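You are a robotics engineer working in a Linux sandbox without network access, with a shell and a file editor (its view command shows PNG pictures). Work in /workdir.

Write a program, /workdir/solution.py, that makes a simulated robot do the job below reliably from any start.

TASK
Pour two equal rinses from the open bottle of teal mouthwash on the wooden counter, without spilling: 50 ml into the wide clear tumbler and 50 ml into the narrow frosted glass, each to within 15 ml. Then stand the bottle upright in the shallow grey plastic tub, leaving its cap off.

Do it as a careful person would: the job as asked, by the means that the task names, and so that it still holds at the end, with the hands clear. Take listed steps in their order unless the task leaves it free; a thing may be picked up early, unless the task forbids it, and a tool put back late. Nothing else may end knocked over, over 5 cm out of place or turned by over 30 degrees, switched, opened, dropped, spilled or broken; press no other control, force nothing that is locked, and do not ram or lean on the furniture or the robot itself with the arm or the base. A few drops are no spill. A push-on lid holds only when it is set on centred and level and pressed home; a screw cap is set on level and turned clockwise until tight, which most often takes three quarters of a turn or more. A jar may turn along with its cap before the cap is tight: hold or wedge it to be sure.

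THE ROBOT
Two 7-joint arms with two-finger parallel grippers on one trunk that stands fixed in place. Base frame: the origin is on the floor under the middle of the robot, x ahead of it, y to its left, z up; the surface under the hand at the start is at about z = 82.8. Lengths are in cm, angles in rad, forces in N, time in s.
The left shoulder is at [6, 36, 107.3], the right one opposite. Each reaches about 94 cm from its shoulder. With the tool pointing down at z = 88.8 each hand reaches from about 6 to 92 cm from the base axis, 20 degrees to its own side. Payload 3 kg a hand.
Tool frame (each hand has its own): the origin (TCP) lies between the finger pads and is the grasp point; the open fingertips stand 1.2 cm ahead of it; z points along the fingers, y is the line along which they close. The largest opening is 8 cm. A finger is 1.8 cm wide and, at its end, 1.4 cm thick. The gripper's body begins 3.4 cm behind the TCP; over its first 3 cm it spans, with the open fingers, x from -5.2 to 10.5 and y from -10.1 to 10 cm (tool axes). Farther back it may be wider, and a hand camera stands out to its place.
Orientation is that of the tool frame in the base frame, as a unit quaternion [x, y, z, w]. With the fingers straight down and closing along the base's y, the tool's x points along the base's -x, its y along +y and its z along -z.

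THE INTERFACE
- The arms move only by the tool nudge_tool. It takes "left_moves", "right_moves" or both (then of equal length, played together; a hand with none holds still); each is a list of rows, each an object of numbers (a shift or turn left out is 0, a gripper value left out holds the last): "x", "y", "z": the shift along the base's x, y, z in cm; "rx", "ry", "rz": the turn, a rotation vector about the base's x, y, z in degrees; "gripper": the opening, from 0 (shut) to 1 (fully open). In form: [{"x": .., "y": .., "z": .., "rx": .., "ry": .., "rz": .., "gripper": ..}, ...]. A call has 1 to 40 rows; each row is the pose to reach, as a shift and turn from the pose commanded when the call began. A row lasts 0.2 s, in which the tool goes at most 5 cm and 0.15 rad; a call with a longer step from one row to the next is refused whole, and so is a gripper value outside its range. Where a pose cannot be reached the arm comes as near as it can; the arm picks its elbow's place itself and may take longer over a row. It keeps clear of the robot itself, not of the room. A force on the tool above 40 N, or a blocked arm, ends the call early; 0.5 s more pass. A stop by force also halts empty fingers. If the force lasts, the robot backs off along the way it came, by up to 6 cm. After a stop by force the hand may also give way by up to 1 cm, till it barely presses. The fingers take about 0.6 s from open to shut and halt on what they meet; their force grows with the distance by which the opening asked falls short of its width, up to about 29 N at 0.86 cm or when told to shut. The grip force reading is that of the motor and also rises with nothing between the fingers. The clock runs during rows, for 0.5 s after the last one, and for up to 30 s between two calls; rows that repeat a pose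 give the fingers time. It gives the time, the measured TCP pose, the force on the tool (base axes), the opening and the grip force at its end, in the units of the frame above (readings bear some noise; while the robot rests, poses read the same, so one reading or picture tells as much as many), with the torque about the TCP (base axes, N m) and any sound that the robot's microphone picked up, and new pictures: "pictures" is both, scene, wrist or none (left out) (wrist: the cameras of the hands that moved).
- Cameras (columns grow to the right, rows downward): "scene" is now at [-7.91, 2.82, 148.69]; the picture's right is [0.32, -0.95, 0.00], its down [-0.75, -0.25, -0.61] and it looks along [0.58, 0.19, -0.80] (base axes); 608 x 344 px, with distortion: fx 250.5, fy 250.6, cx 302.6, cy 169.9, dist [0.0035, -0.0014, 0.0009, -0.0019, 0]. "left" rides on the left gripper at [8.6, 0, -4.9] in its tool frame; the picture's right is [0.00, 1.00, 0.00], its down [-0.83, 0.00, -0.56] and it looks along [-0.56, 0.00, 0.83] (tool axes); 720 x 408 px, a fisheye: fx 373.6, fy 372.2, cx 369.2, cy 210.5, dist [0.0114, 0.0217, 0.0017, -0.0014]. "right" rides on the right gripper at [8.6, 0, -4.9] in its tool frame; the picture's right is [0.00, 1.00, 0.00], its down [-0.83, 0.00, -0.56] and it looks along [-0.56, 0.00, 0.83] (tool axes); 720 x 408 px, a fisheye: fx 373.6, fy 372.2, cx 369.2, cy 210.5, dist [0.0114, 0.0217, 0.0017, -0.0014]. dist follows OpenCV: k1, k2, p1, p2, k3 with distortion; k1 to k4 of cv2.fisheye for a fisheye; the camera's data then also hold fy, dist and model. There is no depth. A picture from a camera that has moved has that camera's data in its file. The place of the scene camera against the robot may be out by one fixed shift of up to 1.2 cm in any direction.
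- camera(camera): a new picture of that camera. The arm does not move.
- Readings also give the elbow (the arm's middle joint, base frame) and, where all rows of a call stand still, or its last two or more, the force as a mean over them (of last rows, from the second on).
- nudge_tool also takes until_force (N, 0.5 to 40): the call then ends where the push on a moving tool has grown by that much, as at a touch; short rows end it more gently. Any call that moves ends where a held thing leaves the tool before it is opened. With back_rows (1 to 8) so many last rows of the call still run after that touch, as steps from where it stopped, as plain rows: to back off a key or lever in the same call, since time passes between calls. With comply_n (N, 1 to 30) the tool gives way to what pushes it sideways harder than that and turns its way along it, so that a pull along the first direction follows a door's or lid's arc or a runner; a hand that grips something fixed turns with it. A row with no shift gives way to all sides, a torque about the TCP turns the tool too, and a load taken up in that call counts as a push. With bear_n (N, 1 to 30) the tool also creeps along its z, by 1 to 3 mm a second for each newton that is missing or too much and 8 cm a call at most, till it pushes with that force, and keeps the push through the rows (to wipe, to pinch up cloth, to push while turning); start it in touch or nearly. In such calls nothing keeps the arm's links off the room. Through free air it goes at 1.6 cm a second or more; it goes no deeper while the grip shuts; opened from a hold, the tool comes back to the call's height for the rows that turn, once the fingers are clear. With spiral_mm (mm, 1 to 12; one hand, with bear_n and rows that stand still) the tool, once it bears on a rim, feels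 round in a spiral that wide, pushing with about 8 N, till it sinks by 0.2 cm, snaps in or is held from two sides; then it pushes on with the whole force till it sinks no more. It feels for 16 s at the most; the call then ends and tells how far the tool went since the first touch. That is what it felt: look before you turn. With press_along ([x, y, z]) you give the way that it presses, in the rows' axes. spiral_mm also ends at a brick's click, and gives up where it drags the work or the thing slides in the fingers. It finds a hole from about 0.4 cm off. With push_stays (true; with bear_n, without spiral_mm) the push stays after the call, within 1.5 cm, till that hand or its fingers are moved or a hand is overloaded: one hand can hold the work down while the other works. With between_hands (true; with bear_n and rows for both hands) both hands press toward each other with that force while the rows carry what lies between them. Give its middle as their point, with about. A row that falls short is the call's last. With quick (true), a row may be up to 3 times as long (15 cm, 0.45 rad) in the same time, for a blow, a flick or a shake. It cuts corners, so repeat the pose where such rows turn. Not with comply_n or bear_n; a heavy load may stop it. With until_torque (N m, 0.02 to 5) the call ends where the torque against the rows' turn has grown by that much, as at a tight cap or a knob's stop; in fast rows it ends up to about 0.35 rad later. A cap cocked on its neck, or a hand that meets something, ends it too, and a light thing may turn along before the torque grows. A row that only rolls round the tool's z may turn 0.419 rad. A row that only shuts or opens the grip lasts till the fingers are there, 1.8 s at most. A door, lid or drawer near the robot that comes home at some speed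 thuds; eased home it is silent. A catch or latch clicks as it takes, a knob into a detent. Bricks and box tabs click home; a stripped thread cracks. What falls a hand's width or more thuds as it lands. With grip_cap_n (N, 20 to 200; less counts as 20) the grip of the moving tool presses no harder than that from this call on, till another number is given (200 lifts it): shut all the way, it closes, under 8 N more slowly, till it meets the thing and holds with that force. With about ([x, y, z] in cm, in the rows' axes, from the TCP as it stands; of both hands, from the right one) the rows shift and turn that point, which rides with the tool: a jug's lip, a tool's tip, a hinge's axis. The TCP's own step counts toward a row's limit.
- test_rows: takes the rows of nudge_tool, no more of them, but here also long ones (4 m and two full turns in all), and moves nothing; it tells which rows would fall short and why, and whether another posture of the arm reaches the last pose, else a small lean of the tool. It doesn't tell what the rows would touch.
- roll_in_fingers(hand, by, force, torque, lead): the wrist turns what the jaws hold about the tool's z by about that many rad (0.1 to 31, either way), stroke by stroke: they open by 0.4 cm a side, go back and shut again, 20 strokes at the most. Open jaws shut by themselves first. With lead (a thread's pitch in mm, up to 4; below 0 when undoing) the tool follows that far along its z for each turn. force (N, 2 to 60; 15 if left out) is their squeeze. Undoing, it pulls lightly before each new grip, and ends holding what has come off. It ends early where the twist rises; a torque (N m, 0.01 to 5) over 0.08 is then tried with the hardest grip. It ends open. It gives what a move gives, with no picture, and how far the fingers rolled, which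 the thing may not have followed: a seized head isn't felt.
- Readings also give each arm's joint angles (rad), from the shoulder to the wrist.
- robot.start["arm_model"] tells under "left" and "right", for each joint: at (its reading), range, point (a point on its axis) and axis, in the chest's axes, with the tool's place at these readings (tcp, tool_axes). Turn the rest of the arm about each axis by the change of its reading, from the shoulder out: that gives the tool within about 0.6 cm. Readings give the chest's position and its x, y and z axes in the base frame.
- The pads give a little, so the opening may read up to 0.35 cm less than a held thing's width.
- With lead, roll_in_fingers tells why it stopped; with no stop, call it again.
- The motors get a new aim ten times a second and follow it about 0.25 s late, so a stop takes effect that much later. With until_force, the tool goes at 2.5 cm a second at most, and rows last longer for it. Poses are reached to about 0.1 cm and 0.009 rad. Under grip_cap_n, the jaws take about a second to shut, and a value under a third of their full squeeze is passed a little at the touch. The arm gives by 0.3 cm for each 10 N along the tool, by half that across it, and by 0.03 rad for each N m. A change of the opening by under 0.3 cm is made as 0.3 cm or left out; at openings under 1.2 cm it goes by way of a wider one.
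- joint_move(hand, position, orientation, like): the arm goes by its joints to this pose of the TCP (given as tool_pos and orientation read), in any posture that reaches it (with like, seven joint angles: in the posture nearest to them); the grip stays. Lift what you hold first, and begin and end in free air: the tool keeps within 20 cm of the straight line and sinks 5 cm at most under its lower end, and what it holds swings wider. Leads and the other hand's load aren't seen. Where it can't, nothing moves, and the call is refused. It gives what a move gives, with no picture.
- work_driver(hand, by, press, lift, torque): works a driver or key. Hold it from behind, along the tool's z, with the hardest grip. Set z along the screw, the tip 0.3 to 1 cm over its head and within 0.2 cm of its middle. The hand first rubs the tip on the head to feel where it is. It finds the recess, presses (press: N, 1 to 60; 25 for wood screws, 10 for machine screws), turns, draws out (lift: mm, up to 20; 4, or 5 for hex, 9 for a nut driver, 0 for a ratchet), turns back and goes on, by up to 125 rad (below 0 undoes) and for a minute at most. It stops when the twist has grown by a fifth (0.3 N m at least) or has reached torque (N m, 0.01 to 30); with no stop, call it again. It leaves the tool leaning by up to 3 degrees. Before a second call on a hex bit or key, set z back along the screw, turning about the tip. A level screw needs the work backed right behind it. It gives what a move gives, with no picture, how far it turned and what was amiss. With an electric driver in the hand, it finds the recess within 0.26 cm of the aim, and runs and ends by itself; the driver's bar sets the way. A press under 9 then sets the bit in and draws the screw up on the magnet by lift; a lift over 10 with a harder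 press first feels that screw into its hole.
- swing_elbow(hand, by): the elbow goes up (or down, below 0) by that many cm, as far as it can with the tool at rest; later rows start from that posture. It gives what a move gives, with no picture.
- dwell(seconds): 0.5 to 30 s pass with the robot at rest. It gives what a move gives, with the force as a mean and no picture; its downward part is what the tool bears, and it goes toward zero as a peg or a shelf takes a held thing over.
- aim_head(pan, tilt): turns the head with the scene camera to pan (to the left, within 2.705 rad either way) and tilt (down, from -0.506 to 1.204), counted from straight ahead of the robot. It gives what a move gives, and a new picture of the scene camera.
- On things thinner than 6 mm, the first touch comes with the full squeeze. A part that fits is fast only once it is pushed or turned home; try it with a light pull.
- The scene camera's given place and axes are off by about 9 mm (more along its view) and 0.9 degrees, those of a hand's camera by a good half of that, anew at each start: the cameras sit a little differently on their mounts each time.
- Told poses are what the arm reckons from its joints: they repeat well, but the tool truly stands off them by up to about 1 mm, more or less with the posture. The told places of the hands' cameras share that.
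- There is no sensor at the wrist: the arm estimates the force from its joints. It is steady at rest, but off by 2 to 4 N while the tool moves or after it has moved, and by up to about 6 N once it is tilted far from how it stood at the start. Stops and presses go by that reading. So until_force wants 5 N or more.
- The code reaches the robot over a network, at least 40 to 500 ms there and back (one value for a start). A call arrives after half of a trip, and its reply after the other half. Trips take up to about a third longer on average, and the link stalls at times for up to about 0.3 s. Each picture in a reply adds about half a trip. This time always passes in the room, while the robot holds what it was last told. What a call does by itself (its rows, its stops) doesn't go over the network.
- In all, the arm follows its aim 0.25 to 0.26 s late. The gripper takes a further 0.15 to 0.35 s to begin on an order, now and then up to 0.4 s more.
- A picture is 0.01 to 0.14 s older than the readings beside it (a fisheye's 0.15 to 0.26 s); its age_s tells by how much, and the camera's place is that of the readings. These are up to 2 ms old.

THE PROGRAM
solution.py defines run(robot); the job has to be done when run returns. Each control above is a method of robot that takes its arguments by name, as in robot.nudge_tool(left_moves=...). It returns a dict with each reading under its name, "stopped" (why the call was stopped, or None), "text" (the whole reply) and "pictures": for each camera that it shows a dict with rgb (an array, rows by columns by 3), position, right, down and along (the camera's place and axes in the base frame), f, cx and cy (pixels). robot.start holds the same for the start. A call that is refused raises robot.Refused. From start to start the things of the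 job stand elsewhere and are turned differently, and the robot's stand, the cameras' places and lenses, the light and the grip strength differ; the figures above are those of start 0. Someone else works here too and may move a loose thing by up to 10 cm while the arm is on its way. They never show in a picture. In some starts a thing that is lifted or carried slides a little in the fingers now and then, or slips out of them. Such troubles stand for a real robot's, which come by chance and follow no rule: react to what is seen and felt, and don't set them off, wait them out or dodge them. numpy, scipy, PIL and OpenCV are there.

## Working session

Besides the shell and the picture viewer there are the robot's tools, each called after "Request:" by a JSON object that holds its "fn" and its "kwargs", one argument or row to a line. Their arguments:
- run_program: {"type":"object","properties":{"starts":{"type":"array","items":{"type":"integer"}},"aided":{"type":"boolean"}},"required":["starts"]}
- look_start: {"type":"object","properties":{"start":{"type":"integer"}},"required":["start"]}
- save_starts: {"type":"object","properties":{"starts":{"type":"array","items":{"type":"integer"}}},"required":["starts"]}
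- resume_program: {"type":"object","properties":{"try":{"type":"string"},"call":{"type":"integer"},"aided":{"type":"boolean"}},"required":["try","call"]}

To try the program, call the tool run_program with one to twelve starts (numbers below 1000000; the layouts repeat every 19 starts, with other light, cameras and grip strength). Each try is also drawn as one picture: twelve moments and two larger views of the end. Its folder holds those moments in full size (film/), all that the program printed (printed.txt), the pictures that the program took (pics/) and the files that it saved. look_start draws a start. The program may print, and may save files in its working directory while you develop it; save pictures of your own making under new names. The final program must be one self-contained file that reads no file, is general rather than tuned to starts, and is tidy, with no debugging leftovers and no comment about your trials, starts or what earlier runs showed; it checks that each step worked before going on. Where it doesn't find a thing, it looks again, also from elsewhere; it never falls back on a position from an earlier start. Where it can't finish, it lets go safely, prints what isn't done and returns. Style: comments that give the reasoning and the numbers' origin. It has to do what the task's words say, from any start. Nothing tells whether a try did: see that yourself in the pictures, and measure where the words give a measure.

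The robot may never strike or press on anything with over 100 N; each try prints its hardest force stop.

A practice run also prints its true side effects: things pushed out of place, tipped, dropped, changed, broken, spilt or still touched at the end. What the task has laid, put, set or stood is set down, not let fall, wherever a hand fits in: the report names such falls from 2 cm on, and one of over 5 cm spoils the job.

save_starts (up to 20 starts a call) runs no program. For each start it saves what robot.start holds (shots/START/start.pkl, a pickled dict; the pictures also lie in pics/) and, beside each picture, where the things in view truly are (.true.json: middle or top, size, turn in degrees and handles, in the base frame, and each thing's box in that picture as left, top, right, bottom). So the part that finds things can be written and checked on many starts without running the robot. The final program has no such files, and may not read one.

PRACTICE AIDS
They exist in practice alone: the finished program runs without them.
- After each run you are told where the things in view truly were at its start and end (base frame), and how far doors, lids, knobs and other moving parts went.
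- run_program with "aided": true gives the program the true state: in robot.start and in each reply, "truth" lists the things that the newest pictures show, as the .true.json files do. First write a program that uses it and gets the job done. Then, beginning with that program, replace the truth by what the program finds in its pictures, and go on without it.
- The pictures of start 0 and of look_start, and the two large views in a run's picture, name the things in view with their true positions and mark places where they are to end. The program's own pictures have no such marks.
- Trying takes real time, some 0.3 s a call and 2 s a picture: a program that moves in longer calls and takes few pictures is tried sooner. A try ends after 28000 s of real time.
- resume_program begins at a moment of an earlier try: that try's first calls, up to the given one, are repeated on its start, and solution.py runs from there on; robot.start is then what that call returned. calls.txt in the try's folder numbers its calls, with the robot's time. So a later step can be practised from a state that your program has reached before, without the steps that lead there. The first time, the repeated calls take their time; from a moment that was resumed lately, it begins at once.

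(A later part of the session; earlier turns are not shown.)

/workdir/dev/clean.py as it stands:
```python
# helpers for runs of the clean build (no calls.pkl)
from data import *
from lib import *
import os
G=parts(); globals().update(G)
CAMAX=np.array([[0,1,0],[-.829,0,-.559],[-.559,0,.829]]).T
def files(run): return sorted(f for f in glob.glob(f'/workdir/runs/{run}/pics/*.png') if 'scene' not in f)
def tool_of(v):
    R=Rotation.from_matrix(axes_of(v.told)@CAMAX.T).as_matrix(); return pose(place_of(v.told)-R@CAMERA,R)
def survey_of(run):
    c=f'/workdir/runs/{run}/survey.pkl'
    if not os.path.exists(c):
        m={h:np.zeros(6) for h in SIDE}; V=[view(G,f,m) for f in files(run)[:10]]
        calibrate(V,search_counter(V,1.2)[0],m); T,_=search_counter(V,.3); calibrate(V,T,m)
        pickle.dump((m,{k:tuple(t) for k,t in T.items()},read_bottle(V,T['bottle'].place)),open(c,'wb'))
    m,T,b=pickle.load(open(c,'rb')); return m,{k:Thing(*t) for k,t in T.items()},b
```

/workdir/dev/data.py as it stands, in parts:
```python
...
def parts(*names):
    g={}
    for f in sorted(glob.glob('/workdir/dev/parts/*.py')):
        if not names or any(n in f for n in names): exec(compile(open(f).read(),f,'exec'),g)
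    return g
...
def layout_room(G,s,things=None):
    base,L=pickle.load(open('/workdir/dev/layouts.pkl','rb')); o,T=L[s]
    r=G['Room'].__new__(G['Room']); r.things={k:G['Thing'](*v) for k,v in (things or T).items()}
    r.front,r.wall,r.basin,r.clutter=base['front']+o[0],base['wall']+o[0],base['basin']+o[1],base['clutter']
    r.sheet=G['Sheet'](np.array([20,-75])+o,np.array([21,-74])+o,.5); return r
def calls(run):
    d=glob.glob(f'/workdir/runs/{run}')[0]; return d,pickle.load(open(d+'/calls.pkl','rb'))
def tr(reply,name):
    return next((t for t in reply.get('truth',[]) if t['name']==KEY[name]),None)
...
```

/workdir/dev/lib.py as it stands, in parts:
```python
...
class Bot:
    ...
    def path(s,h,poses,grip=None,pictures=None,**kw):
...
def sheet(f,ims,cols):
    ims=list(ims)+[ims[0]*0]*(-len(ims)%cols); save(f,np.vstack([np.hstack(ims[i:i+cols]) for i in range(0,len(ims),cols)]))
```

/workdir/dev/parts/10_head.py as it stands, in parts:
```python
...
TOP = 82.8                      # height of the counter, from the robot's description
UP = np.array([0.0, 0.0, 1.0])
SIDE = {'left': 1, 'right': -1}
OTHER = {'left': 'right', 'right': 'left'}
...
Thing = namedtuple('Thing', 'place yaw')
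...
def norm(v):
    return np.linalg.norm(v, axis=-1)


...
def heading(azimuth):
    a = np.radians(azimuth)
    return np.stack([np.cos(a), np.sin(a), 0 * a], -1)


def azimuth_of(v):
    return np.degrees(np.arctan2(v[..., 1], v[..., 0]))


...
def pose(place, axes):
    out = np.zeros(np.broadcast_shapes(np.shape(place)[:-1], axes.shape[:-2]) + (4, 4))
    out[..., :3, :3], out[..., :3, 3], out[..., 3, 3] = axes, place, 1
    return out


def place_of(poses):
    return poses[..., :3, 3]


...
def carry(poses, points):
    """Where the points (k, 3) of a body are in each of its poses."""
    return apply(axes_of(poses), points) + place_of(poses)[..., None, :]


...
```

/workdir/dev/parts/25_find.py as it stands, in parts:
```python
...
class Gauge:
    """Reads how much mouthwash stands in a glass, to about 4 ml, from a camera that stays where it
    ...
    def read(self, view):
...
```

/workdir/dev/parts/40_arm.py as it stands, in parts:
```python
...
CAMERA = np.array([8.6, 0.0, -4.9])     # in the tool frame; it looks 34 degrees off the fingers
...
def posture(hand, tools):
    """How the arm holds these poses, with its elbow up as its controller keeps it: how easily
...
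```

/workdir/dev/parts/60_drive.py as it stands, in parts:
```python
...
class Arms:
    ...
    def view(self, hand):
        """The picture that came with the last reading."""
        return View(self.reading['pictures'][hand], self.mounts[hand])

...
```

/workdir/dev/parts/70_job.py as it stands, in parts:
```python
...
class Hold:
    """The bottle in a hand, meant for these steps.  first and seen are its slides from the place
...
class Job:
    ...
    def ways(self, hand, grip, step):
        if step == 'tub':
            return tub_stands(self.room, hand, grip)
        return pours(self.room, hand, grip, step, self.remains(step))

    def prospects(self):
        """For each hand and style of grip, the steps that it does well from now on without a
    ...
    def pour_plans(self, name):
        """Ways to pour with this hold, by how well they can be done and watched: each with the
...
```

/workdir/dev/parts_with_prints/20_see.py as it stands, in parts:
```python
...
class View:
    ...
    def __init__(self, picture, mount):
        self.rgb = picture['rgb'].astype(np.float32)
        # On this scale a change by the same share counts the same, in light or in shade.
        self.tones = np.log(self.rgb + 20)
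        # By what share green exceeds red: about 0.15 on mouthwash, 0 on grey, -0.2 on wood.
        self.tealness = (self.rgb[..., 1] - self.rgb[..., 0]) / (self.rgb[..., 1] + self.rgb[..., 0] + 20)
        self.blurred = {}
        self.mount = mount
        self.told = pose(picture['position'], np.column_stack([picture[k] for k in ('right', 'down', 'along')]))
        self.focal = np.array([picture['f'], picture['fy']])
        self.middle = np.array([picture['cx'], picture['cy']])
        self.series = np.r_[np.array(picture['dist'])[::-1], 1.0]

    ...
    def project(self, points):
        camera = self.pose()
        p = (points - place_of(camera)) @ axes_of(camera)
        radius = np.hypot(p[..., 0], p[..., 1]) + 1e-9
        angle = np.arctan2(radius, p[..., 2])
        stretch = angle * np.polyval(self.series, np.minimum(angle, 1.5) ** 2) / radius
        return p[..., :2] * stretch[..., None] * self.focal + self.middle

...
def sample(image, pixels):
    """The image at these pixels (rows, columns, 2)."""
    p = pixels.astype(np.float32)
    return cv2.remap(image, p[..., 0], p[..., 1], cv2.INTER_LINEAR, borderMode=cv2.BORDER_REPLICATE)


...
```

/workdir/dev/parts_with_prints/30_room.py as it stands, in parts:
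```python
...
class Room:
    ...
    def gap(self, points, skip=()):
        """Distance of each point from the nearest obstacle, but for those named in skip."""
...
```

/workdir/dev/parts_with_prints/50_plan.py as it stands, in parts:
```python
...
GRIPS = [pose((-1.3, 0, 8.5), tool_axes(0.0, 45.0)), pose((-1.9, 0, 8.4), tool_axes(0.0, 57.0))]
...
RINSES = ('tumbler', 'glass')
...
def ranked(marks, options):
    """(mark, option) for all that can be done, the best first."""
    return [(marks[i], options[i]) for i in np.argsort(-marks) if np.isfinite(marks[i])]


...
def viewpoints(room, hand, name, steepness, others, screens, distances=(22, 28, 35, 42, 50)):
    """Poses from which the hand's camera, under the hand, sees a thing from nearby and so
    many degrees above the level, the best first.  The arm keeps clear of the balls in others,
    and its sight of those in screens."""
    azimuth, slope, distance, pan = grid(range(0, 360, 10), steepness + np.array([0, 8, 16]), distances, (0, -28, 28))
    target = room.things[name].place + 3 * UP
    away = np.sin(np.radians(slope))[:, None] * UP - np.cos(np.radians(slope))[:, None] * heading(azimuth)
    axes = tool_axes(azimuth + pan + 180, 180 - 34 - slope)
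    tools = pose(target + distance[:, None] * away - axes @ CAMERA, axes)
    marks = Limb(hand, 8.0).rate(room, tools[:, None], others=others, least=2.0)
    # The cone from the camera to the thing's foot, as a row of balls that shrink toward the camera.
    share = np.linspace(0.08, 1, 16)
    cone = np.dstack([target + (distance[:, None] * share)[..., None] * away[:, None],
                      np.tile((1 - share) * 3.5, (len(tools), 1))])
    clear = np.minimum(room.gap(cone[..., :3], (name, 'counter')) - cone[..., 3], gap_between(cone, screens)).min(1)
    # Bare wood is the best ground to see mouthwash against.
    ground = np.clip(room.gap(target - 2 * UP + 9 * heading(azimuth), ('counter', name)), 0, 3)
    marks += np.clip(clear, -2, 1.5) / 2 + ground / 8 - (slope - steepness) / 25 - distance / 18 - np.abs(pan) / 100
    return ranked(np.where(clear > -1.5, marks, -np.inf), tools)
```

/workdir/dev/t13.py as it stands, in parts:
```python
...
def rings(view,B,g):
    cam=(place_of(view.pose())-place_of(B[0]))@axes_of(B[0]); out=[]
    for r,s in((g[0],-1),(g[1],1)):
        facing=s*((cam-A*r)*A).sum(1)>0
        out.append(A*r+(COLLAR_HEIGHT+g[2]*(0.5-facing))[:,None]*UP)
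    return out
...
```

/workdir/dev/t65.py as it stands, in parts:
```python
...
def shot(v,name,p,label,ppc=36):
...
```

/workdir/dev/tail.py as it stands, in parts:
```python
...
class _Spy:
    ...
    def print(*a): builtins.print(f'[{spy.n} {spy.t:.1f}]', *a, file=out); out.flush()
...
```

View /tmp/m.png

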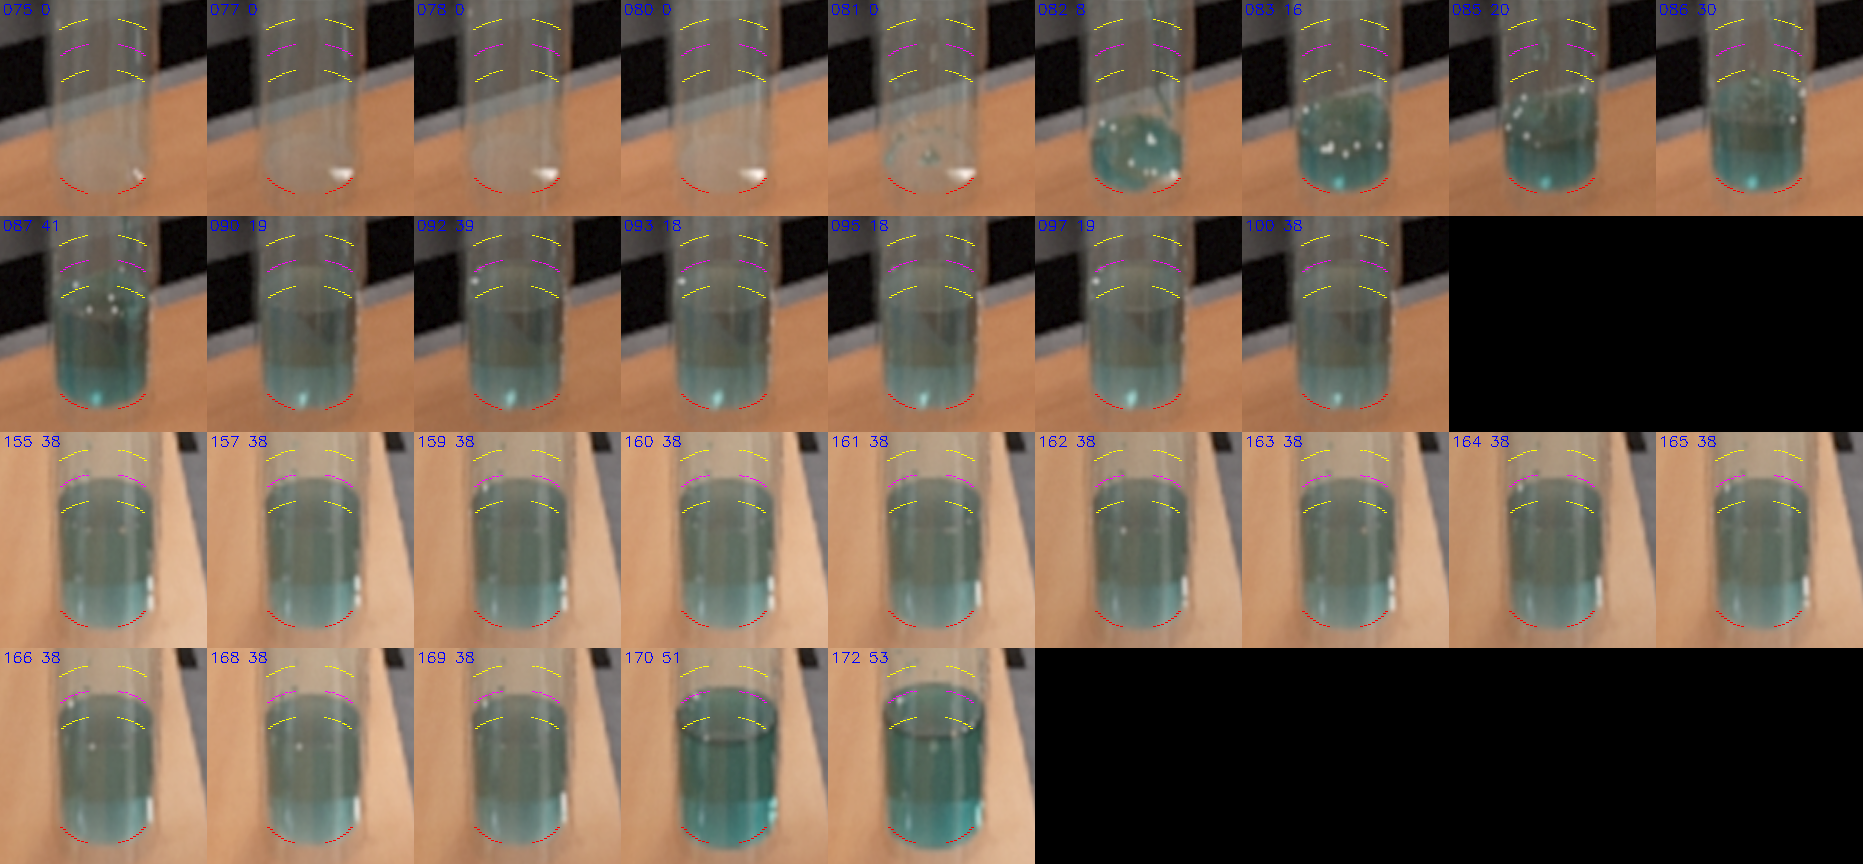

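```bash
cd /workdir/dev; cat > t73.py <<'E'
# all gauge sequences of runs >= 010 -> seqs.pkl: (run,name,place,mounts,[files],[paired],held,room front)
from clean import *
import json
from multiprocessing import Pool
def one(run):
    F=files(run); ns=[int(os.path.basename(f)[:3]) for f in F]; pos=[np.array(json.load(open(f[:-3]+'json'))['position']) for f in F]
    if len(F)<14: return []
    dev=os.path.exists(f'/workdir/runs/{run}/calls.pkl')
    if dev:
        d,L=calls(run); st=L[-1][4]; m=st['mounts']; T={k:Thing(*t) for k,t in st['things'].items()}
        for k in RINSES:
            t=next((tr(r,k) for n,_,_,r,_,_ in L if tr(r,k)),None)
            if norm(T[k].place[:2]-t['centre'][:2])>1: T[k]=Thing(np.r_[t['centre'][:2],TOP],0.)
    else: m,T,b=survey_of(run)
    out=[]
    for h in SIDE:
        I=[i for i,f in enumerate(F) if f.endswith(h+'.png') and ns[i]>0]; groups=[]
        for i in I:
            if groups and norm(pos[i]-pos[groups[-1][0]])<0.25: groups[-1].append(i)
            else: groups.append([i])
        for g in groups:
            pr=[ns.count(ns[i])==2 for i in g]
            if len(g)<4 or pr[0] or not any(pr) or pr[-1]: continue
            i=g[pr.index(True)]; own=[f for f,n in zip(F,ns) if n==ns[i] and f!=F[i]][0]
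            lip=carry(tool_of(view(G,own,m))@np.linalg.inv(GRIPS[0]),14.6*UP[None])[0]
            name=min(RINSES,key=lambda k:norm((T[k].place-lip)[:2]))
            if norm((T[name].place-lip)[:2])>5 or norm(pos[g[0]]-T[name].place)<18: continue
            out.append(dict(run=run,name=name,place=T[name].place,mounts=m,files=[F[i] for i in g],paired=pr,n=ns[g[0]]))
    out.sort(key=lambda s:s['n'])
    for s in out: s['again']=any(o['name']==s['name'] and o['n']<s['n'] for o in out)
    return out
runs=[d.split('/')[-1] for d in sorted(glob.glob('/workdir/runs/0[12][0-9]_*'))]
with Pool(2) as p: S=sum(p.map(one,runs,1),[])
pickle.dump(S,open('seqs.pkl','wb')); print(len(S),sum(s['again'] for s in S),sum(len(s['files']) for s in S))
E
time python t73.py; cat > t74.py <<'E'
# gauge replay on all sequences, with the share of wood behind the 35..60 ml arcs
from clean import *
from multiprocessing import Pool
S=pickle.load(open('seqs.pkl','rb'))
def one(s):
    V=[view(G,f,s['mounts']) for f in s['files']]; g=Gauge(s['name'],s['place'],V[0],0); r=[g.read(v) for v in V[1:]]
    k=(g.volumes>35)&(g.volumes<60); t=g.first[k][:,g.FAR]; wood=((t@[-1,.5,.5])<-0.12).mean(); cam=place_of(V[0].pose())-s['place']
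    return r,wood,t.mean(),azimuth_of(-cam),np.degrees(np.arcsin((cam[2]-3)/norm(cam-3*UP)))
with Pool(2) as p: R=p.map(one,S,4)
pickle.dump(R,open('/tmp/R74.pkl','wb'))
for s,(r,w,t,az,sl) in sorted(zip(S,R),key=lambda x:x[1][1]):
    if w<0.7 and not s['again']: print(s['run'],s['name'][:3],'wood %.2f tone %.1f az %.0f sl %.0f'%(w,t,az,sl),s['place'][:2].round(),' '.join(('%.0f'%x if p else '[%.0f]'%x) for x,p in zip(r,s['paired'][1:])))
print(np.percentile([r[1] for r in R],[5,10,25,50]))
E
time python t74.py
```

```text
161 5 2092
011_start0 gla wood 0.00 tone 4.9 az 105 sl 29 [62. 20.] 0 0 0 2 6 14 23 33 42 [43] [43] 44 44 44 44 44 43 44 47 [48]
011_start4 gla wood 0.00 tone 4.6 az 135 sl 28 [45.  3.] 0 0 0 0 0 8 14 27 39 44 [44] [44] 44 45 45 45 44 45 45 48 [52]
011_start5 gla wood 0.00 tone 5.0 az -60 sl 29 [55. -9.] 0 0 0 85 0 6 8 22 31 39 44 [42] [42] 43 43 42 42 43 43 43 43 43 [46]
011_start6 gla wood 0.00 tone 4.8 az -90 sl 29 [76. -9.] 0 0 0 0 0 0 0 0 8 40 30 38 [42] [43] 44 43 43 43 43 43 43 43 43 49 [51]
011_start7 gla wood 0.00 tone 5.0 az 105 sl 28 [65. 10.] 0 0 0 0 15 25 35 42 [44] [44] 45 45 45 46 45 45 45 48 [51]
012_start23 gla wood 0.00 tone 4.8 az 120 sl 30 [45.  3.] 0 0 0 0 12 21 32 37 40 41 45 48 [47]
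012_start35 gla wood 0.00 tone 4.9 az 110 sl 30 [63.  8.] 0 0 0 0 6 16 26 36 40 45 44 45 46 50 [50]
013_start0 gla wood 0.00 tone 4.9 az 110 sl 30 [62. 20.] 0 0 0 0 9 20 29 40 50 [51]
013_start36 gla wood 0.00 tone 5.0 az 101 sl 31 [ 58. -13.] 0 0 0 7 16 25 40 [48]
013_start61 gla wood 0.00 tone 4.6 az 119 sl 29 [44.  3.] 0 0 0 0 10 20 31 38 51 [53]
013_start68 gla wood 0.00 tone 4.4 az 151 sl 30 [46. 13.] 0 0 0 0 6 16 27 39 [47]
013_start69 gla wood 0.00 tone 5.1 az 110 sl 30 [63. 17.] 0 0 0 0 6 13 22 33 44 [47]
013_start73 gla wood 0.00 tone 4.8 az 111 sl 31 [63.  8.] 0 0 0 0 10 19 32 43 [46]
014_start1900 gla wood 0.00 tone 5.1 az 110 sl 29 [62. 20.] 0 0 0 0 6 11 23 36 45 [48]
014_start1902 gla wood 0.00 tone 4.7 az 40 sl 30 [76. 22.] 0 0 0 0 12 21 33 43 [48]
016_start1907 gla wood 0.00 tone 4.9 az 110 sl 31 [65. 11.] 0 0 0 0 31 11 16 22 31 42 55 [58]
017_start3804 gla wood 0.00 tone 4.9 az 120 sl 31 [45.  3.] 0 0 0 0 12 21 32 46 [47]
019_start3812 gla wood 0.00 tone 5.1 az 111 sl 30 [63. 17.] 0 0 0 9 16 18 28 36 47 [50]
011_start11 gla wood 0.01 tone 4.4 az 150 sl 28 [46. 13.] 0 0 0 0 6 15 27 36 40 44 42 42 47 [50]
018_start7 gla wood 0.02 tone 5.0 az 110 sl 30 [65. 10.] 0 0 0 0 0 6 14 26 39 [46]
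013_start64 gla wood 0.03 tone 4.8 az 110 sl 30 [65. 11.] 0 0 0 17 7 16 26 [32]
019_start3807 gla wood 0.03 tone 5.0 az 100 sl 30 [65. 11.] 0 0 0 0 0 10 20 34 44 [50]
014_start1904 gla wood 0.04 tone 4.9 az -111 sl 31 [45.  3.] 0 0 0 0 0 5 6 12 18 33 44 [46]
017_start1918 gla wood 0.11 tone 4.9 az -130 sl 29 [53. -7.] 0 0 0 0 12 25 36 44 [48]
011_start7 tum wood 0.12 tone 4.7 az 134 sl 28 [51. 20.] 0 0 0 0 16 29 38 [39] [39] 40 39 39 40 45 [48]
014_start1911 gla wood 0.14 tone 4.2 az 148 sl 30 [47. 13.] 0 0 0 5 11 17 32 41 [41] 41 41 41 41 41 42 41 42 42 41 41 51 [53]
012_start37 gla wood 0.16 tone 4.8 az -131 sl 30 [53. -7.] 0 0 0 0 8 17 28 38 42 44 45 46 50 [49]
012_start40 gla wood 0.24 tone 4.9 az 89 sl 31 [77. 22.] 0 0 0 11 22 31 40 43 47 51 [48]
018_start7 tum wood 0.26 tone 4.7 az 129 sl 30 [51. 20.] 0 0 0 0 18 25 39 [46]
019_start3807 tum wood 0.26 tone 4.8 az 129 sl 30 [51. 20.] 0 0 0 0 10 23 34 44 [48]
013_start64 tum wood 0.26 tone 4.6 az 129 sl 29 [51. 20.] 0 0 0 0 0 19 31 39 44 49 [50]
016_start1907 tum wood 0.27 tone 4.8 az 130 sl 31 [51. 20.] 0 0 0 0 0 8 21 36 [46]
018_start5 gla wood 0.28 tone 5.0 az -140 sl 29 [55. -9.] 0 0 0 5 14 25 37 47 [49]
019_start3811 gla wood 0.32 tone 4.4 az 150 sl 30 [47. 13.] 0 0 0 0 8 16 20 30 41 [19] 39 18 [18] 19 [38]
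014_start1902 tum wood 0.34 tone 4.6 az 120 sl 30 [55. 26.] 0 0 0 0 13 26 39 [42] 43 43 44 43 43 43 43 43 44 48 48 [49]
011_start1 gla wood 0.35 tone 4.8 az -75 sl 29 [53. -7.] 0 0 0 0 5 16 26 36 43 [44] [44] 44 44 45 44 44 44 44 44 48 [51]
010_start3 gla wood 0.37 tone 4.8 az -105 sl 29 [50. -8.] 0 0 10 19 [27]
012_start21 tum wood 0.39 tone 4.9 az 121 sl 31 [55. 26.] 0 0 0 20 22 29 43 [48]
013_start2 tum wood 0.39 tone 4.8 az 120 sl 31 [55. 26.] 0 0 0 0 12 25 37 41 46 50 [54]
014_start1905 gla wood 0.41 tone 4.9 az -20 sl 30 [55. -9.] 0 0 0 8 14 28 39 52 [52]
017_start3802 tum wood 0.41 tone 4.8 az 120 sl 30 [55. 26.] 0 0 0 12 24 29 44 [50]
018_start2 tum wood 0.42 tone 4.8 az 119 sl 31 [55. 26.] 0 0 0 0 17 29 39 43 [50]
012_start40 tum wood 0.44 tone 4.9 az 119 sl 31 [55. 26.] 0 0 0 0 17 31 39 44 48 50 [48]
011_start10 gla wood 0.46 tone 4.8 az 45 sl 29 [76. 12.] 0 0 0 0 0 0 7 14 24 32 39 45 [46]
019_start3805 gla wood 0.46 tone 5.0 az -20 sl 31 [55. -9.] 0 0 0 6 15 27 39 [44]
012_start36 gla wood 0.51 tone 4.8 az 120 sl 31 [ 58. -13.] 0 0 0 8 15 23 38 45 [46]
012_start31 gla wood 0.58 tone 5.0 az 109 sl 30 [63. 17.] 0 0 0 0 7 18 28 37 42 43 43 45 47 51 [51]
017_start3800 gla wood 0.69 tone 4.9 az 110 sl 31 [62. 20.] 0 0 0 0 9 21 32 44 [47]
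[0.         0.         0.40638298 1.        ]
real	1m47.806s
user	3m22.320s
sys	0m4.085s

real	0m18.752s
user	0m28.959s
sys	0m6.293s
```

```bash
cd /workdir/dev; cat > t75.py <<'E'
from clean import *
from t65 import shot
S=pickle.load(open('seqs.pkl','rb')); R=pickle.load(open('/tmp/R74.pkl','rb')); ims=[]
for s,r in sorted(zip(S,R),key=lambda x:x[1][2]):
    if s['again'] or len(ims)>=18 or r[1]>.5: continue
    k=[i for i,p in enumerate(s['paired']) if not p and i][0]
    ims.append(np.vstack([shot(view(G,s['files'][i],s['mounts']),s['name'],s['place'],f"{s['run'].replace('start','')} {r[0][k-1]:.0f} t{r[2]:.1f}",24) for i in (0,k)]))
sheet('/tmp/m.png',ims,9)
E
python t75.py
```

```text
(no output)
```

View /tmp/m.png

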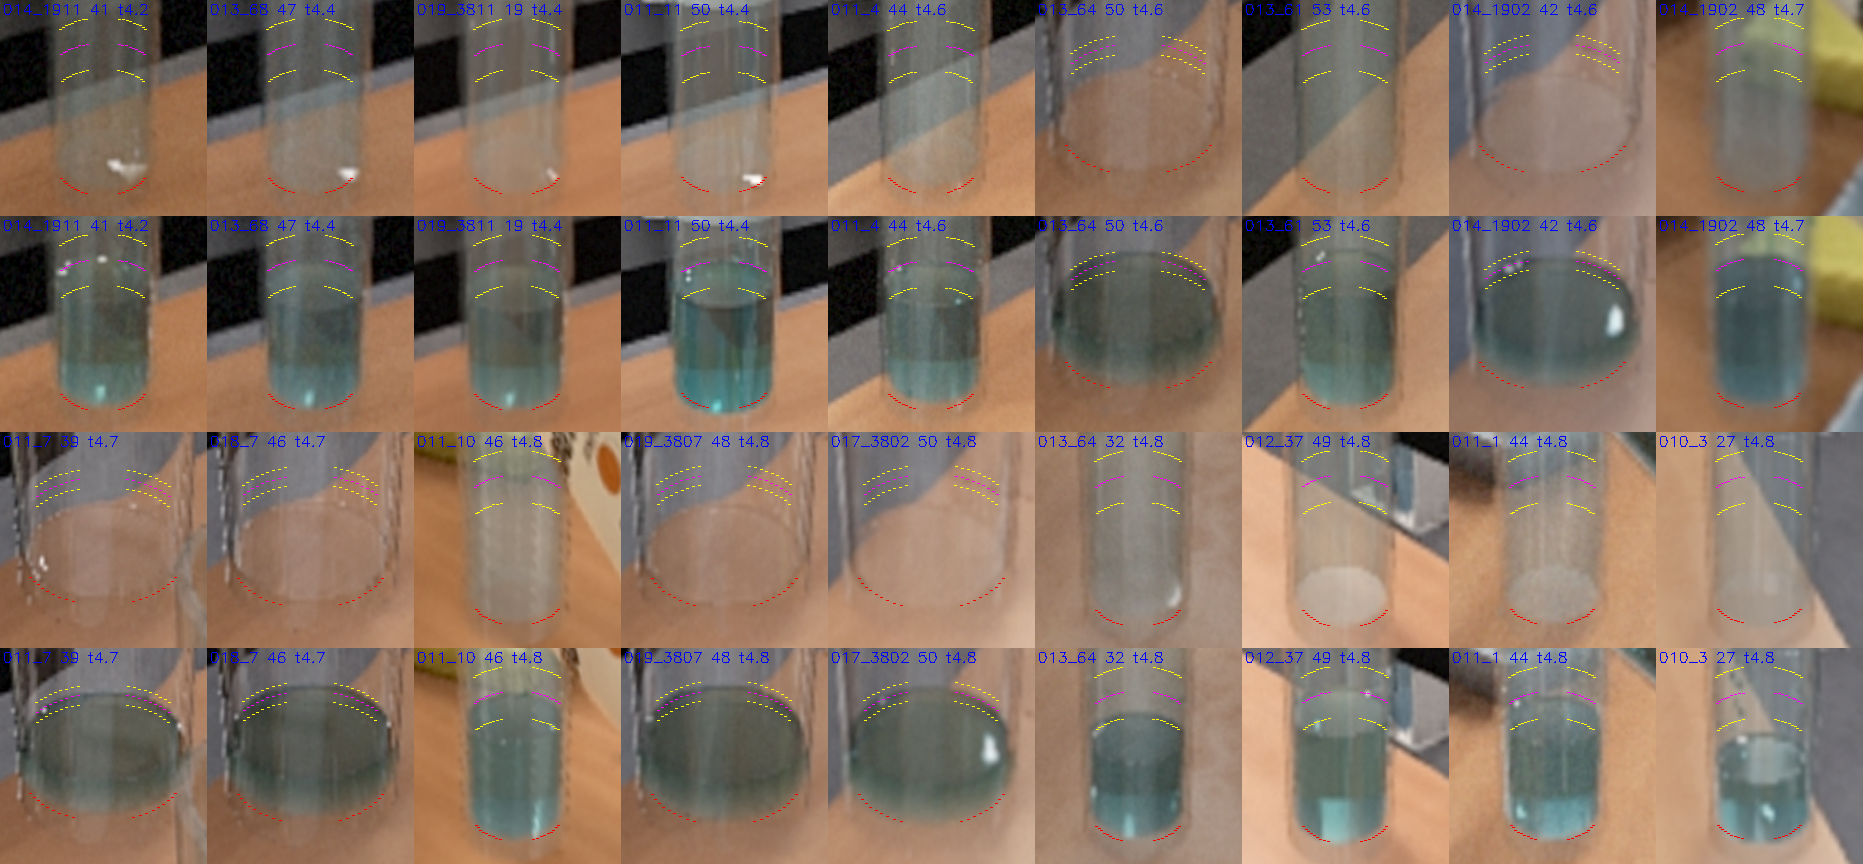

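```bash
cd /workdir/dev; cat > t76.py <<'E'
# planned pour views in all layouts: ground's distance behind the front edge, marks
from data import *
G=parts(); globals().update(G)
from multiprocessing import Pool
class R: start={}
def one(s):
    room=layout_room(G,s); j=Job(R); j.room=room; j.filled=200.; j.arms.reading={k+'_gripper_width':4.1 for k in SIDE}; out=f'{s:2d} '
    for name in RINSES:
        (h,st),(steps,worth)=max(j.prospects().items(),key=lambda kv:kv[1][1])
        j.hold=Hold(h,st,steps,np.zeros(4)); way,tools,looks=j.pour_plans(name)[0]; p=room.things[name].place; d=[]
        for t in looks[:3]:
            c=carry(t,CAMERA[None])[0]-p-3*UP; az=azimuth_of(-c); d.append('az%4.0f sl%2.0f d%2.0f g%3.0f e%.1f'%(az,np.degrees(np.arcsin(c[2]/norm(c))),norm(c),p[0]+10*heading(az)[0]-room.front,posture(OTHER[h],t)[0]))
        out+=f'{name[:3]} {h[0]}{st} pour az{way.azimuth:4.0f} r{way.roll:3d} l{way.lift:3.1f} m{[m for m,w in j.ways(h,GRIPS[st],name) if w==way][0]:.2f} | {d[0]} || '; j.todo.remove(name)
    return out
with Pool(2) as p: print('\n'.join(p.map(one,range(19),1)))
E
python t76.py > /tmp/a.txt; cat /tmp/a.txt; python - <<'E'
f='/workdir/dev/parts/50_plan.py'; s=open(f).read()
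old=s[s.index("    # Bare wood is the best ground"):s.index("    return ranked(np.where(clear > -1.5")]
new='''    # Bare wood is the best ground to see mouthwash against, and the dark floor past the counter's edge the worst.
    behind = target - 2 * UP + 9 * heading(azimuth)
    ground = np.clip(room.gap(behind, ('counter', name)), 0, 3) / 8 + np.clip(behind[:, 0] - room.front - 4, -4, 0) / 4
    marks += np.clip(clear, -2, 1.5) / 2 + ground - (slope - steepness) / 25 - distance / 18 - np.abs(pan) / 100
'''
open(f,'w').write(s.replace(old,new))
E
python t76.py > /tmp/b.txt; diff /tmp/a.txt /tmp/b.txt | grep '^>'
```

```text
 0 tum l0 pour az  40 r  0 l0.0 m2.00 | az 130 sl30 d35 g  1 e1.0 || gla l0 pour az  50 r  0 l0.0 m2.00 | az 110 sl30 d42 g 16 e1.0 || 
 1 tum r0 pour az 350 r  0 l0.0 m1.83 | az-110 sl30 d35 g 10 e1.0 || gla r0 pour az   0 r  0 l0.0 m2.00 | az -90 sl30 d35 g  6 e1.0 || 
 2 tum l0 pour az  30 r  0 l0.0 m2.00 | az 120 sl30 d35 g -2 e0.9 || gla l0 pour az  60 r  0 l0.0 m1.72 | az  90 sl30 d42 g 24 e0.7 || 
 3 tum r0 pour az 340 r  0 l0.0 m2.00 | az-120 sl30 d35 g 10 e1.0 || gla r0 pour az 340 r  0 l0.0 m2.00 | az-110 sl30 d35 g -1 e1.0 || 
 4 tum l0 pour az  30 r-35 l0.0 m0.62 | az  90 sl30 d35 g 33 e1.0 || gla r0 pour az 340 r  0 l0.0 m2.00 | az-120 sl30 d35 g -3 e1.0 || 
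 5 tum r0 pour az 350 r  0 l0.0 m2.00 | az-130 sl30 d35 g  3 e1.0 || gla r0 pour az 330 r  0 l0.0 m2.00 | az-140 sl30 d35 g  0 e0.3 || 
 6 tum l0 pour az  30 r  0 l0.0 m1.76 | az  80 sl30 d42 g 20 e1.0 || gla r0 pour az 110 r  0 l0.0 m1.16 | az -40 sl30 d50 g 32 e0.8 || 
 7 tum l0 pour az  40 r  0 l0.0 m2.00 | az 130 sl30 d35 g -3 e1.0 || gla l0 pour az  20 r  0 l0.0 m2.00 | az 110 sl30 d35 g 14 e1.0 || 
 8 tum l0 pour az  10 r  0 l0.0 m2.00 | az 110 sl30 d35 g  6 e1.0 || gla l0 pour az  30 r  0 l0.0 m2.00 | az 120 sl30 d35 g  1 e1.0 || 
 9 tum l0 pour az  40 r  0 l0.0 m1.71 | az  90 sl30 d42 g 24 e1.0 || gla l0 pour az  40 r  0 l0.0 m1.96 | az  90 sl30 d42 g 24 e1.0 || 
10 tum l0 pour az  20 r  0 l0.0 m1.99 | az 110 sl30 d35 g  8 e1.0 || gla l0 pour az  50 r  0 l0.0 m1.49 | az  90 sl30 d42 g 23 e1.0 || 
11 tum l0 pour az 350 r  0 l0.0 m1.96 | az  80 sl30 d35 g 23 e1.0 || gla r0 pour az   0 r  0 l0.0 m2.00 | az-100 sl30 d35 g  2 e1.0 || 
12 tum l0 pour az  20 r  0 l0.0 m2.00 | az 120 sl30 d35 g  0 e1.0 || gla l0 pour az  10 r  0 l0.0 m1.99 | az 110 sl30 d35 g  7 e1.0 || 
13 tum r0 pour az 330 r  0 l0.0 m1.80 | az-120 sl30 d42 g 12 e1.0 || gla r0 pour az 350 r  0 l0.0 m1.84 | az-120 sl30 d35 g 12 e1.0 || 
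14 tum r0 pour az   0 r  0 l0.0 m1.82 | az-100 sl30 d35 g  3 e1.0 || gla r0 pour az 320 r 35 l0.0 m0.49 | az -90 sl30 d42 g 32 e0.8 || 
15 tum r0 pour az 350 r  0 l0.0 m2.00 | az-100 sl30 d35 g  2 e1.0 || gla r0 pour az 130 r  0 l0.0 m1.26 | az-110 sl30 d42 g 10 e1.0 || 
16 tum l0 pour az  20 r  0 l0.0 m2.00 | az 110 sl30 d35 g  6 e1.0 || gla l0 pour az  20 r  0 l0.0 m2.00 | az 110 sl30 d35 g 17 e1.0 || 
17 tum l0 pour az  20 r  0 l0.0 m2.00 | az 120 sl30 d35 g -1 e1.0 || gla l0 pour az  30 r  0 l0.0 m1.87 | az 120 sl30 d42 g  0 e1.0 || 
18 tum r0 pour az 320 r  0 l0.0 m2.00 | az-100 sl30 d42 g 17 e1.0 || gla r0 pour az 330 r  0 l0.0 m2.00 | az-130 sl30 d35 g -1 e1.0 || 
>  0 tum l0 pour az  30 r  0 l0.0 m2.00 | az 110 sl30 d35 g  4 e1.0 || gla l0 pour az  50 r  0 l0.0 m2.00 | az 110 sl30 d42 g 16 e1.0 || 
>  2 tum l0 pour az  30 r  0 l0.0 m2.00 | az  80 sl30 d42 g  5 e1.0 || gla l0 pour az  60 r  0 l0.0 m1.72 | az  90 sl30 d42 g 24 e0.7 || 
>  3 tum r0 pour az 340 r  0 l0.0 m2.00 | az-120 sl30 d35 g 10 e1.0 || gla r0 pour az  10 r  0 l0.0 m2.00 | az -80 sl30 d35 g  4 e1.0 || 
>  4 tum l0 pour az  30 r-35 l0.0 m0.62 | az  90 sl30 d35 g 33 e1.0 || gla r0 pour az   0 r  0 l0.0 m2.00 | az -90 sl30 d35 g  2 e0.8 || 
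>  5 tum r0 pour az 350 r  0 l0.0 m2.00 | az-130 sl30 d35 g  3 e1.0 || gla r0 pour az  30 r  0 l0.0 m1.82 | az -30 sl30 d42 g 16 e0.2 || 
>  7 tum l0 pour az  10 r  0 l0.0 m1.88 | az  60 sl30 d42 g  8 e0.6 || gla l0 pour az  20 r  0 l0.0 m2.00 | az 110 sl30 d35 g 14 e1.0 || 
>  8 tum l0 pour az  10 r  0 l0.0 m2.00 | az 110 sl30 d35 g  6 e1.0 || gla l0 pour az 350 r  0 l0.0 m1.99 | az  80 sl30 d35 g  8 e0.9 || 
> 11 tum l0 pour az 350 r  0 l0.0 m1.96 | az  80 sl30 d35 g 23 e1.0 || gla r0 pour az   0 r  0 l0.0 m2.00 | az -90 sl30 d35 g  4 e1.0 || 
> 12 tum l0 pour az  20 r  0 l0.0 m2.00 | az 110 sl30 d35 g  2 e1.0 || gla l0 pour az  10 r  0 l0.0 m1.99 | az 110 sl30 d35 g  7 e1.0 || 
> 14 tum r0 pour az   0 r  0 l0.0 m1.82 | az -90 sl30 d35 g  5 e1.0 || gla r0 pour az 320 r 35 l0.0 m0.49 | az -90 sl30 d42 g 32 e0.8 || 
> 15 tum r0 pour az   0 r  0 l0.0 m2.00 | az -90 sl30 d35 g  4 e1.0 || gla r0 pour az 130 r  0 l0.0 m1.26 | az-110 sl30 d42 g 10 e1.0 || 
> 17 tum l0 pour az 330 r  0 l0.0 m2.00 | az  60 sl30 d35 g  9 e0.6 || gla l0 pour az  30 r  0 l0.0 m1.87 | az  90 sl30 d42 g  6 e1.0 || 
> 18 tum r0 pour az 320 r  0 l0.0 m2.00 | az-100 sl30 d42 g 17 e1.0 || gla r0 pour az  10 r  0 l0.0 m1.98 | az -80 sl30 d35 g  7 e1.0 || 
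```

```bash
cd /workdir/dev; sed -i 's|np.clip(behind\[:, 0\] - room.front - 4, -4, 0) / 4|np.minimum(behind[:, 0] - room.front - 2, 0) / 4|' parts/50_plan.py; cat > t77.py <<'E'
from data import *
G=parts(); globals().update(G)
from multiprocessing import Pool
class R: start={}
def one(s):
    room=layout_room(G,s); j=Job(R); j.room=room; j.filled=200.; j.arms.reading={k+'_gripper_width':4.1 for k in SIDE}; out=[]
    j.prospects()
    for name in RINSES:
        best=max(j.marks[h,st,name] for h in SIDE for st in (0,1))
        for h in SIDE:
          for st in (0,1):
            if j.marks[h,st,name]<=min(1.2,best-.25): continue
            j.hold=Hold(h,st,[],np.zeros(4)); way,tools,looks=j.pour_plans(name)[0]; p=room.things[name].place; t=looks[0]
            c=carry(t,CAMERA[None])[0]-p-3*UP; az=azimuth_of(-c); g=p[0]+9*heading(az)[0]-room.front; e=posture(OTHER[h],t)[0]
            if g<1.5 or e<.5: out.append(f'{s:2d} {name[:3]} {h[0]}{st} pour az{way.azimuth:4.0f} r{way.roll:3d} l{way.lift:3.1f} m{[m for m,w in j.ways(h,GRIPS[st],name) if w==way][0]:.2f} | az{az:4.0f} sl{np.degrees(np.arcsin(c[2]/norm(c))):2.0f} d{norm(c):2.0f} g{g:4.1f} e{e:.1f}')
    return out
with Pool(2) as p: print('\n'.join(sum(p.map(one,range(19),1),[])))
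E
python t77.py
```

```text
(no output)
```

```bash
cd /workdir/dev; grep -n "ground" parts/50_plan.py; sed -i 's/if g<1.5 or e<.5:/if g<2.5 or e<.7 or s in (4,11):/' t77.py; python t77.py
```

```text
126:    # Bare wood is the best ground to see mouthwash against, and the dark floor past the counter's edge the worst.
128:    ground = np.clip(room.gap(behind, ('counter', name)), 0, 3) / 8 + np.minimum(behind[:, 0] - room.front - 2, 0) / 4
129:    marks += np.clip(clear, -2, 1.5) / 2 + ground - (slope - steepness) / 25 - distance / 18 - np.abs(pan) / 100
 0 tum l0 pour az  40 r  0 l0.0 m2.00 | az 130 sl30 d35 g 1.9 e1.0
 2 gla l0 pour az  60 r  0 l0.0 m1.72 | az  90 sl30 d42 g23.9 e0.7
 3 gla l0 pour az   0 r  0 l0.0 m2.00 | az  90 sl30 d35 g 2.3 e1.0
 3 gla l1 pour az   0 r  0 l0.0 m2.00 | az  90 sl30 d35 g 2.3 e1.0
 4 tum l0 pour az  30 r-35 l0.0 m0.62 | az  90 sl30 d35 g33.4 e1.0
 4 tum l1 pour az  50 r-35 l0.0 m0.71 | az 100 sl30 d35 g31.8 e0.5
 4 gla l0 pour az   0 r  0 l0.0 m2.00 | az  90 sl30 d35 g 2.0 e0.9
 4 gla l1 pour az 350 r  0 l0.0 m2.00 | az  90 sl30 d35 g 2.0 e0.9
 4 gla r0 pour az   0 r  0 l0.0 m2.00 | az -90 sl30 d35 g 2.0 e0.8
 4 gla r1 pour az   0 r  0 l0.0 m2.00 | az -90 sl30 d35 g 2.0 e0.8
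 5 gla l1 pour az  20 r  0 l0.0 m1.94 | az 130 sl30 d42 g 1.9 e0.8
 5 gla r0 pour az 330 r  0 l0.0 m2.00 | az-130 sl30 d35 g 1.9 e1.0
 5 gla r1 pour az  30 r  0 l0.0 m1.88 | az -20 sl30 d42 g16.2 e0.7
 7 tum l0 pour az  10 r  0 l0.0 m1.88 | az  60 sl30 d42 g 7.6 e0.6
 7 tum l1 pour az 350 r  0 l0.0 m2.00 | az  40 sl30 d42 g10.0 e0.6
11 tum l0 pour az 350 r  0 l0.0 m1.96 | az  80 sl30 d35 g23.2 e1.0
11 tum l1 pour az  50 r  0 l0.0 m2.00 | az 100 sl30 d42 g20.0 e1.0
11 gla l0 pour az  80 r  0 l0.0 m2.00 | az  10 sl30 d50 g12.9 e0.9
11 gla l1 pour az 340 r  0 l0.0 m2.00 | az  70 sl30 d35 g 7.1 e0.6
11 gla r0 pour az   0 r  0 l0.0 m2.00 | az-100 sl30 d35 g 2.4 e1.0
11 gla r1 pour az 350 r  0 l0.0 m2.00 | az-100 sl30 d35 g 2.4 e1.0
12 tum l0 pour az  20 r  0 l0.0 m2.00 | az 110 sl30 d35 g 2.3 e1.0
12 tum l1 pour az  20 r  0 l0.0 m2.00 | az 110 sl30 d35 g 2.3 e1.0
13 tum l0 pour az 340 r  0 l0.0 m1.94 | az  40 sl30 d42 g23.4 e0.5
13 tum l1 pour az 350 r  0 l0.0 m2.00 | az  40 sl30 d42 g23.4 e0.5
13 gla l1 pour az  20 r  0 l0.0 m1.97 | az 130 sl30 d35 g11.5 e0.6
14 tum l0 pour az  20 r  0 l0.0 m2.00 | az 110 sl30 d35 g 2.0 e1.0
14 tum l1 pour az  20 r  0 l0.0 m2.00 | az 110 sl30 d35 g 2.0 e1.0
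15 tum l0 pour az  10 r  0 l0.0 m2.00 | az 100 sl30 d35 g 2.1 e1.0
15 tum l1 pour az  10 r  0 l0.0 m2.00 | az 100 sl30 d35 g 2.1 e1.0
15 tum r0 pour az 350 r  0 l0.0 m2.00 | az-100 sl30 d35 g 2.1 e1.0
15 tum r1 pour az 350 r  0 l0.0 m2.00 | az-100 sl30 d35 g 2.1 e1.0
17 tum l0 pour az 330 r  0 l0.0 m2.00 | az  60 sl30 d35 g 8.8 e0.6
17 tum l1 pour az 330 r  0 l0.0 m1.85 | az  60 sl30 d35 g 8.8 e0.6
17 gla l1 pour az  40 r  0 l0.0 m1.97 | az 110 sl30 d42 g 2.4 e1.0
17 gla r0 pour az  20 r  0 l0.0 m2.00 | az -40 sl30 d42 g12.4 e0.5
17 gla r1 pour az  20 r  0 l0.0 m2.00 | az -30 sl30 d42 g13.3 e0.7
```

```bash
cd /workdir/dev; cat > t78.py <<'E'
# variants of the gauge on cached ring samples
from clean import *
S=pickle.load(open('seqs.pkl','rb'))
if not os.path.exists('/tmp/rings.pkl'):
    from multiprocessing import Pool
    def one(s):
        V=[view(G,f,s['mounts']) for f in s['files']]; g=Gauge(s['name'],s['place'],V[0],0)
        return np.array([sample(v.rgb,v.project(g.rings)) for v in V],np.float16),g.volumes,g.weights
    with Pool(2) as p: pickle.dump(p.map(one,S,4),open('/tmp/rings.pkl','wb'))
C=pickle.load(open('/tmp/rings.pkl','rb')); H=Gauge.HEIGHTS; NEAR,FAR,STEP=Gauge.NEAR,Gauge.FAR,Gauge.STEP
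def run(c,var):
    rgb,vol,w=c; rgb=rgb.astype(np.float32); T=np.log(rgb+20); first=T[0]; fe=0; out=[]
    for im,tones in zip(rgb[1:],T[1:]):
        fe+=ndimage.gaussian_filter1d(np.median((im[...,2]-im[...,0])[:,NEAR],1),4,order=1)
        zero=H[np.argmax(fe*(np.abs(H)<.6))]; volumes=np.interp(H-zero-.08,H,vol)
        hue,gain=(t[:,FAR]@[-1,.5,.5] for t in (tones,tones-first))
        under=(gain>.1).mean(1)-((gain<.05)&(hue<-.12)).mean(1); ev=np.cumsum(under*(volumes>0))*STEP
        if ev.max()<.1: out.append((0,0,0)); continue
        loss=1-np.exp(-np.maximum((tones-first)@[-1,.3,.3],0))
        falls=-ndimage.gaussian_filter(loss,(4,1),order=(1,0))/STEP
        e=np.sign(falls)*np.sqrt(np.abs(falls))
        if var:
            old=np.abs(ndimage.gaussian_filter(first@[-1,.3,.3],(4,1),order=(1,0)))/STEP
            e=np.sign(falls)*np.sqrt(np.maximum(np.abs(falls)-var*old,0))
        edge=(e*w).mean(1)*(volumes>0); tot=edge+.3*ev; b=np.argmax(tot)
        rival=tot[np.abs(H-H[b])>.6].max()
        out.append((volumes[b] if edge[b]>.15 else 0,edge[b],tot[b]-rival))
    return np.array(out)
if __name__=='__main__':
  A=[run(c,0) for c in C]
  for var in map(float,sys.argv[1:]):
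    B=[run(c,var) for c in C]; print('VAR',var)
    for s,a,b in zip(S,A,B):
        if not s['again'] and np.abs(a[:,0]-b[:,0]).max()>5:
            f=lambda r:' '.join(('%.0f'%x if p else '[%.0f]'%x) for x,p in zip(r[:,0],s['paired'][1:]))
            print(s['run'],s['name'][:3],f(a),' -> ',f(b))
    for R in (A,B): print('margin at rest',np.percentile([r[i,2] for s,r in zip(S,R) if not s['again'] for i,p in enumerate(s['paired'][1:]) if not p and r[i,0]>30],[0,2,10,50]).round(2))
E
python t78.py 0.5 1.0
```

```text
VAR 0.5
011_start6 gla 0 0 0 0 0 0 0 0 8 40 30 38 [42] [43] 44 42 43 43 43 43 43 43 43 48 [51]  ->  0 0 0 0 0 0 0 0 8 17 30 39 [43] [43] 44 43 42 43 43 43 43 43 44 49 [51]
014_start1911 gla 0 0 0 5 11 17 32 41 [41] 41 41 41 41 41 42 41 42 42 41 41 51 [53]  ->  0 0 0 6 11 17 32 42 [48] 49 48 49 49 49 49 49 49 42 50 50 51 [53]
019_start3811 gla 0 0 0 0 8 16 20 30 41 [19] 39 18 [18] 19 [38]  ->  0 0 0 0 8 16 21 30 41 [46] 47 46 [46] 46 [46]
margin at rest [0.01 0.1  0.23 0.62]
margin at rest [0.02 0.09 0.23 0.62]
VAR 1.0
011_start6 gla 0 0 0 0 0 0 0 0 8 40 30 38 [42] [43] 44 42 43 43 43 43 43 43 43 48 [51]  ->  0 0 0 0 0 0 0 0 7 16 30 39 [43] [44] 44 43 43 43 43 43 45 43 44 48 [52]
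014_start1911 gla 0 0 0 5 11 17 32 41 [41] 41 41 41 41 41 42 41 42 42 41 41 51 [53]  ->  0 0 0 6 11 17 32 42 [49] 49 48 49 49 49 49 49 49 42 50 50 52 [53]
019_start3811 gla 0 0 0 0 8 16 20 30 41 [19] 39 18 [18] 19 [38]  ->  0 0 0 0 8 16 21 29 42 [46] 46 46 [46] 46 [46]
margin at rest [0.01 0.1  0.23 0.62]
margin at rest [0.08 0.12 0.23 0.62]
```

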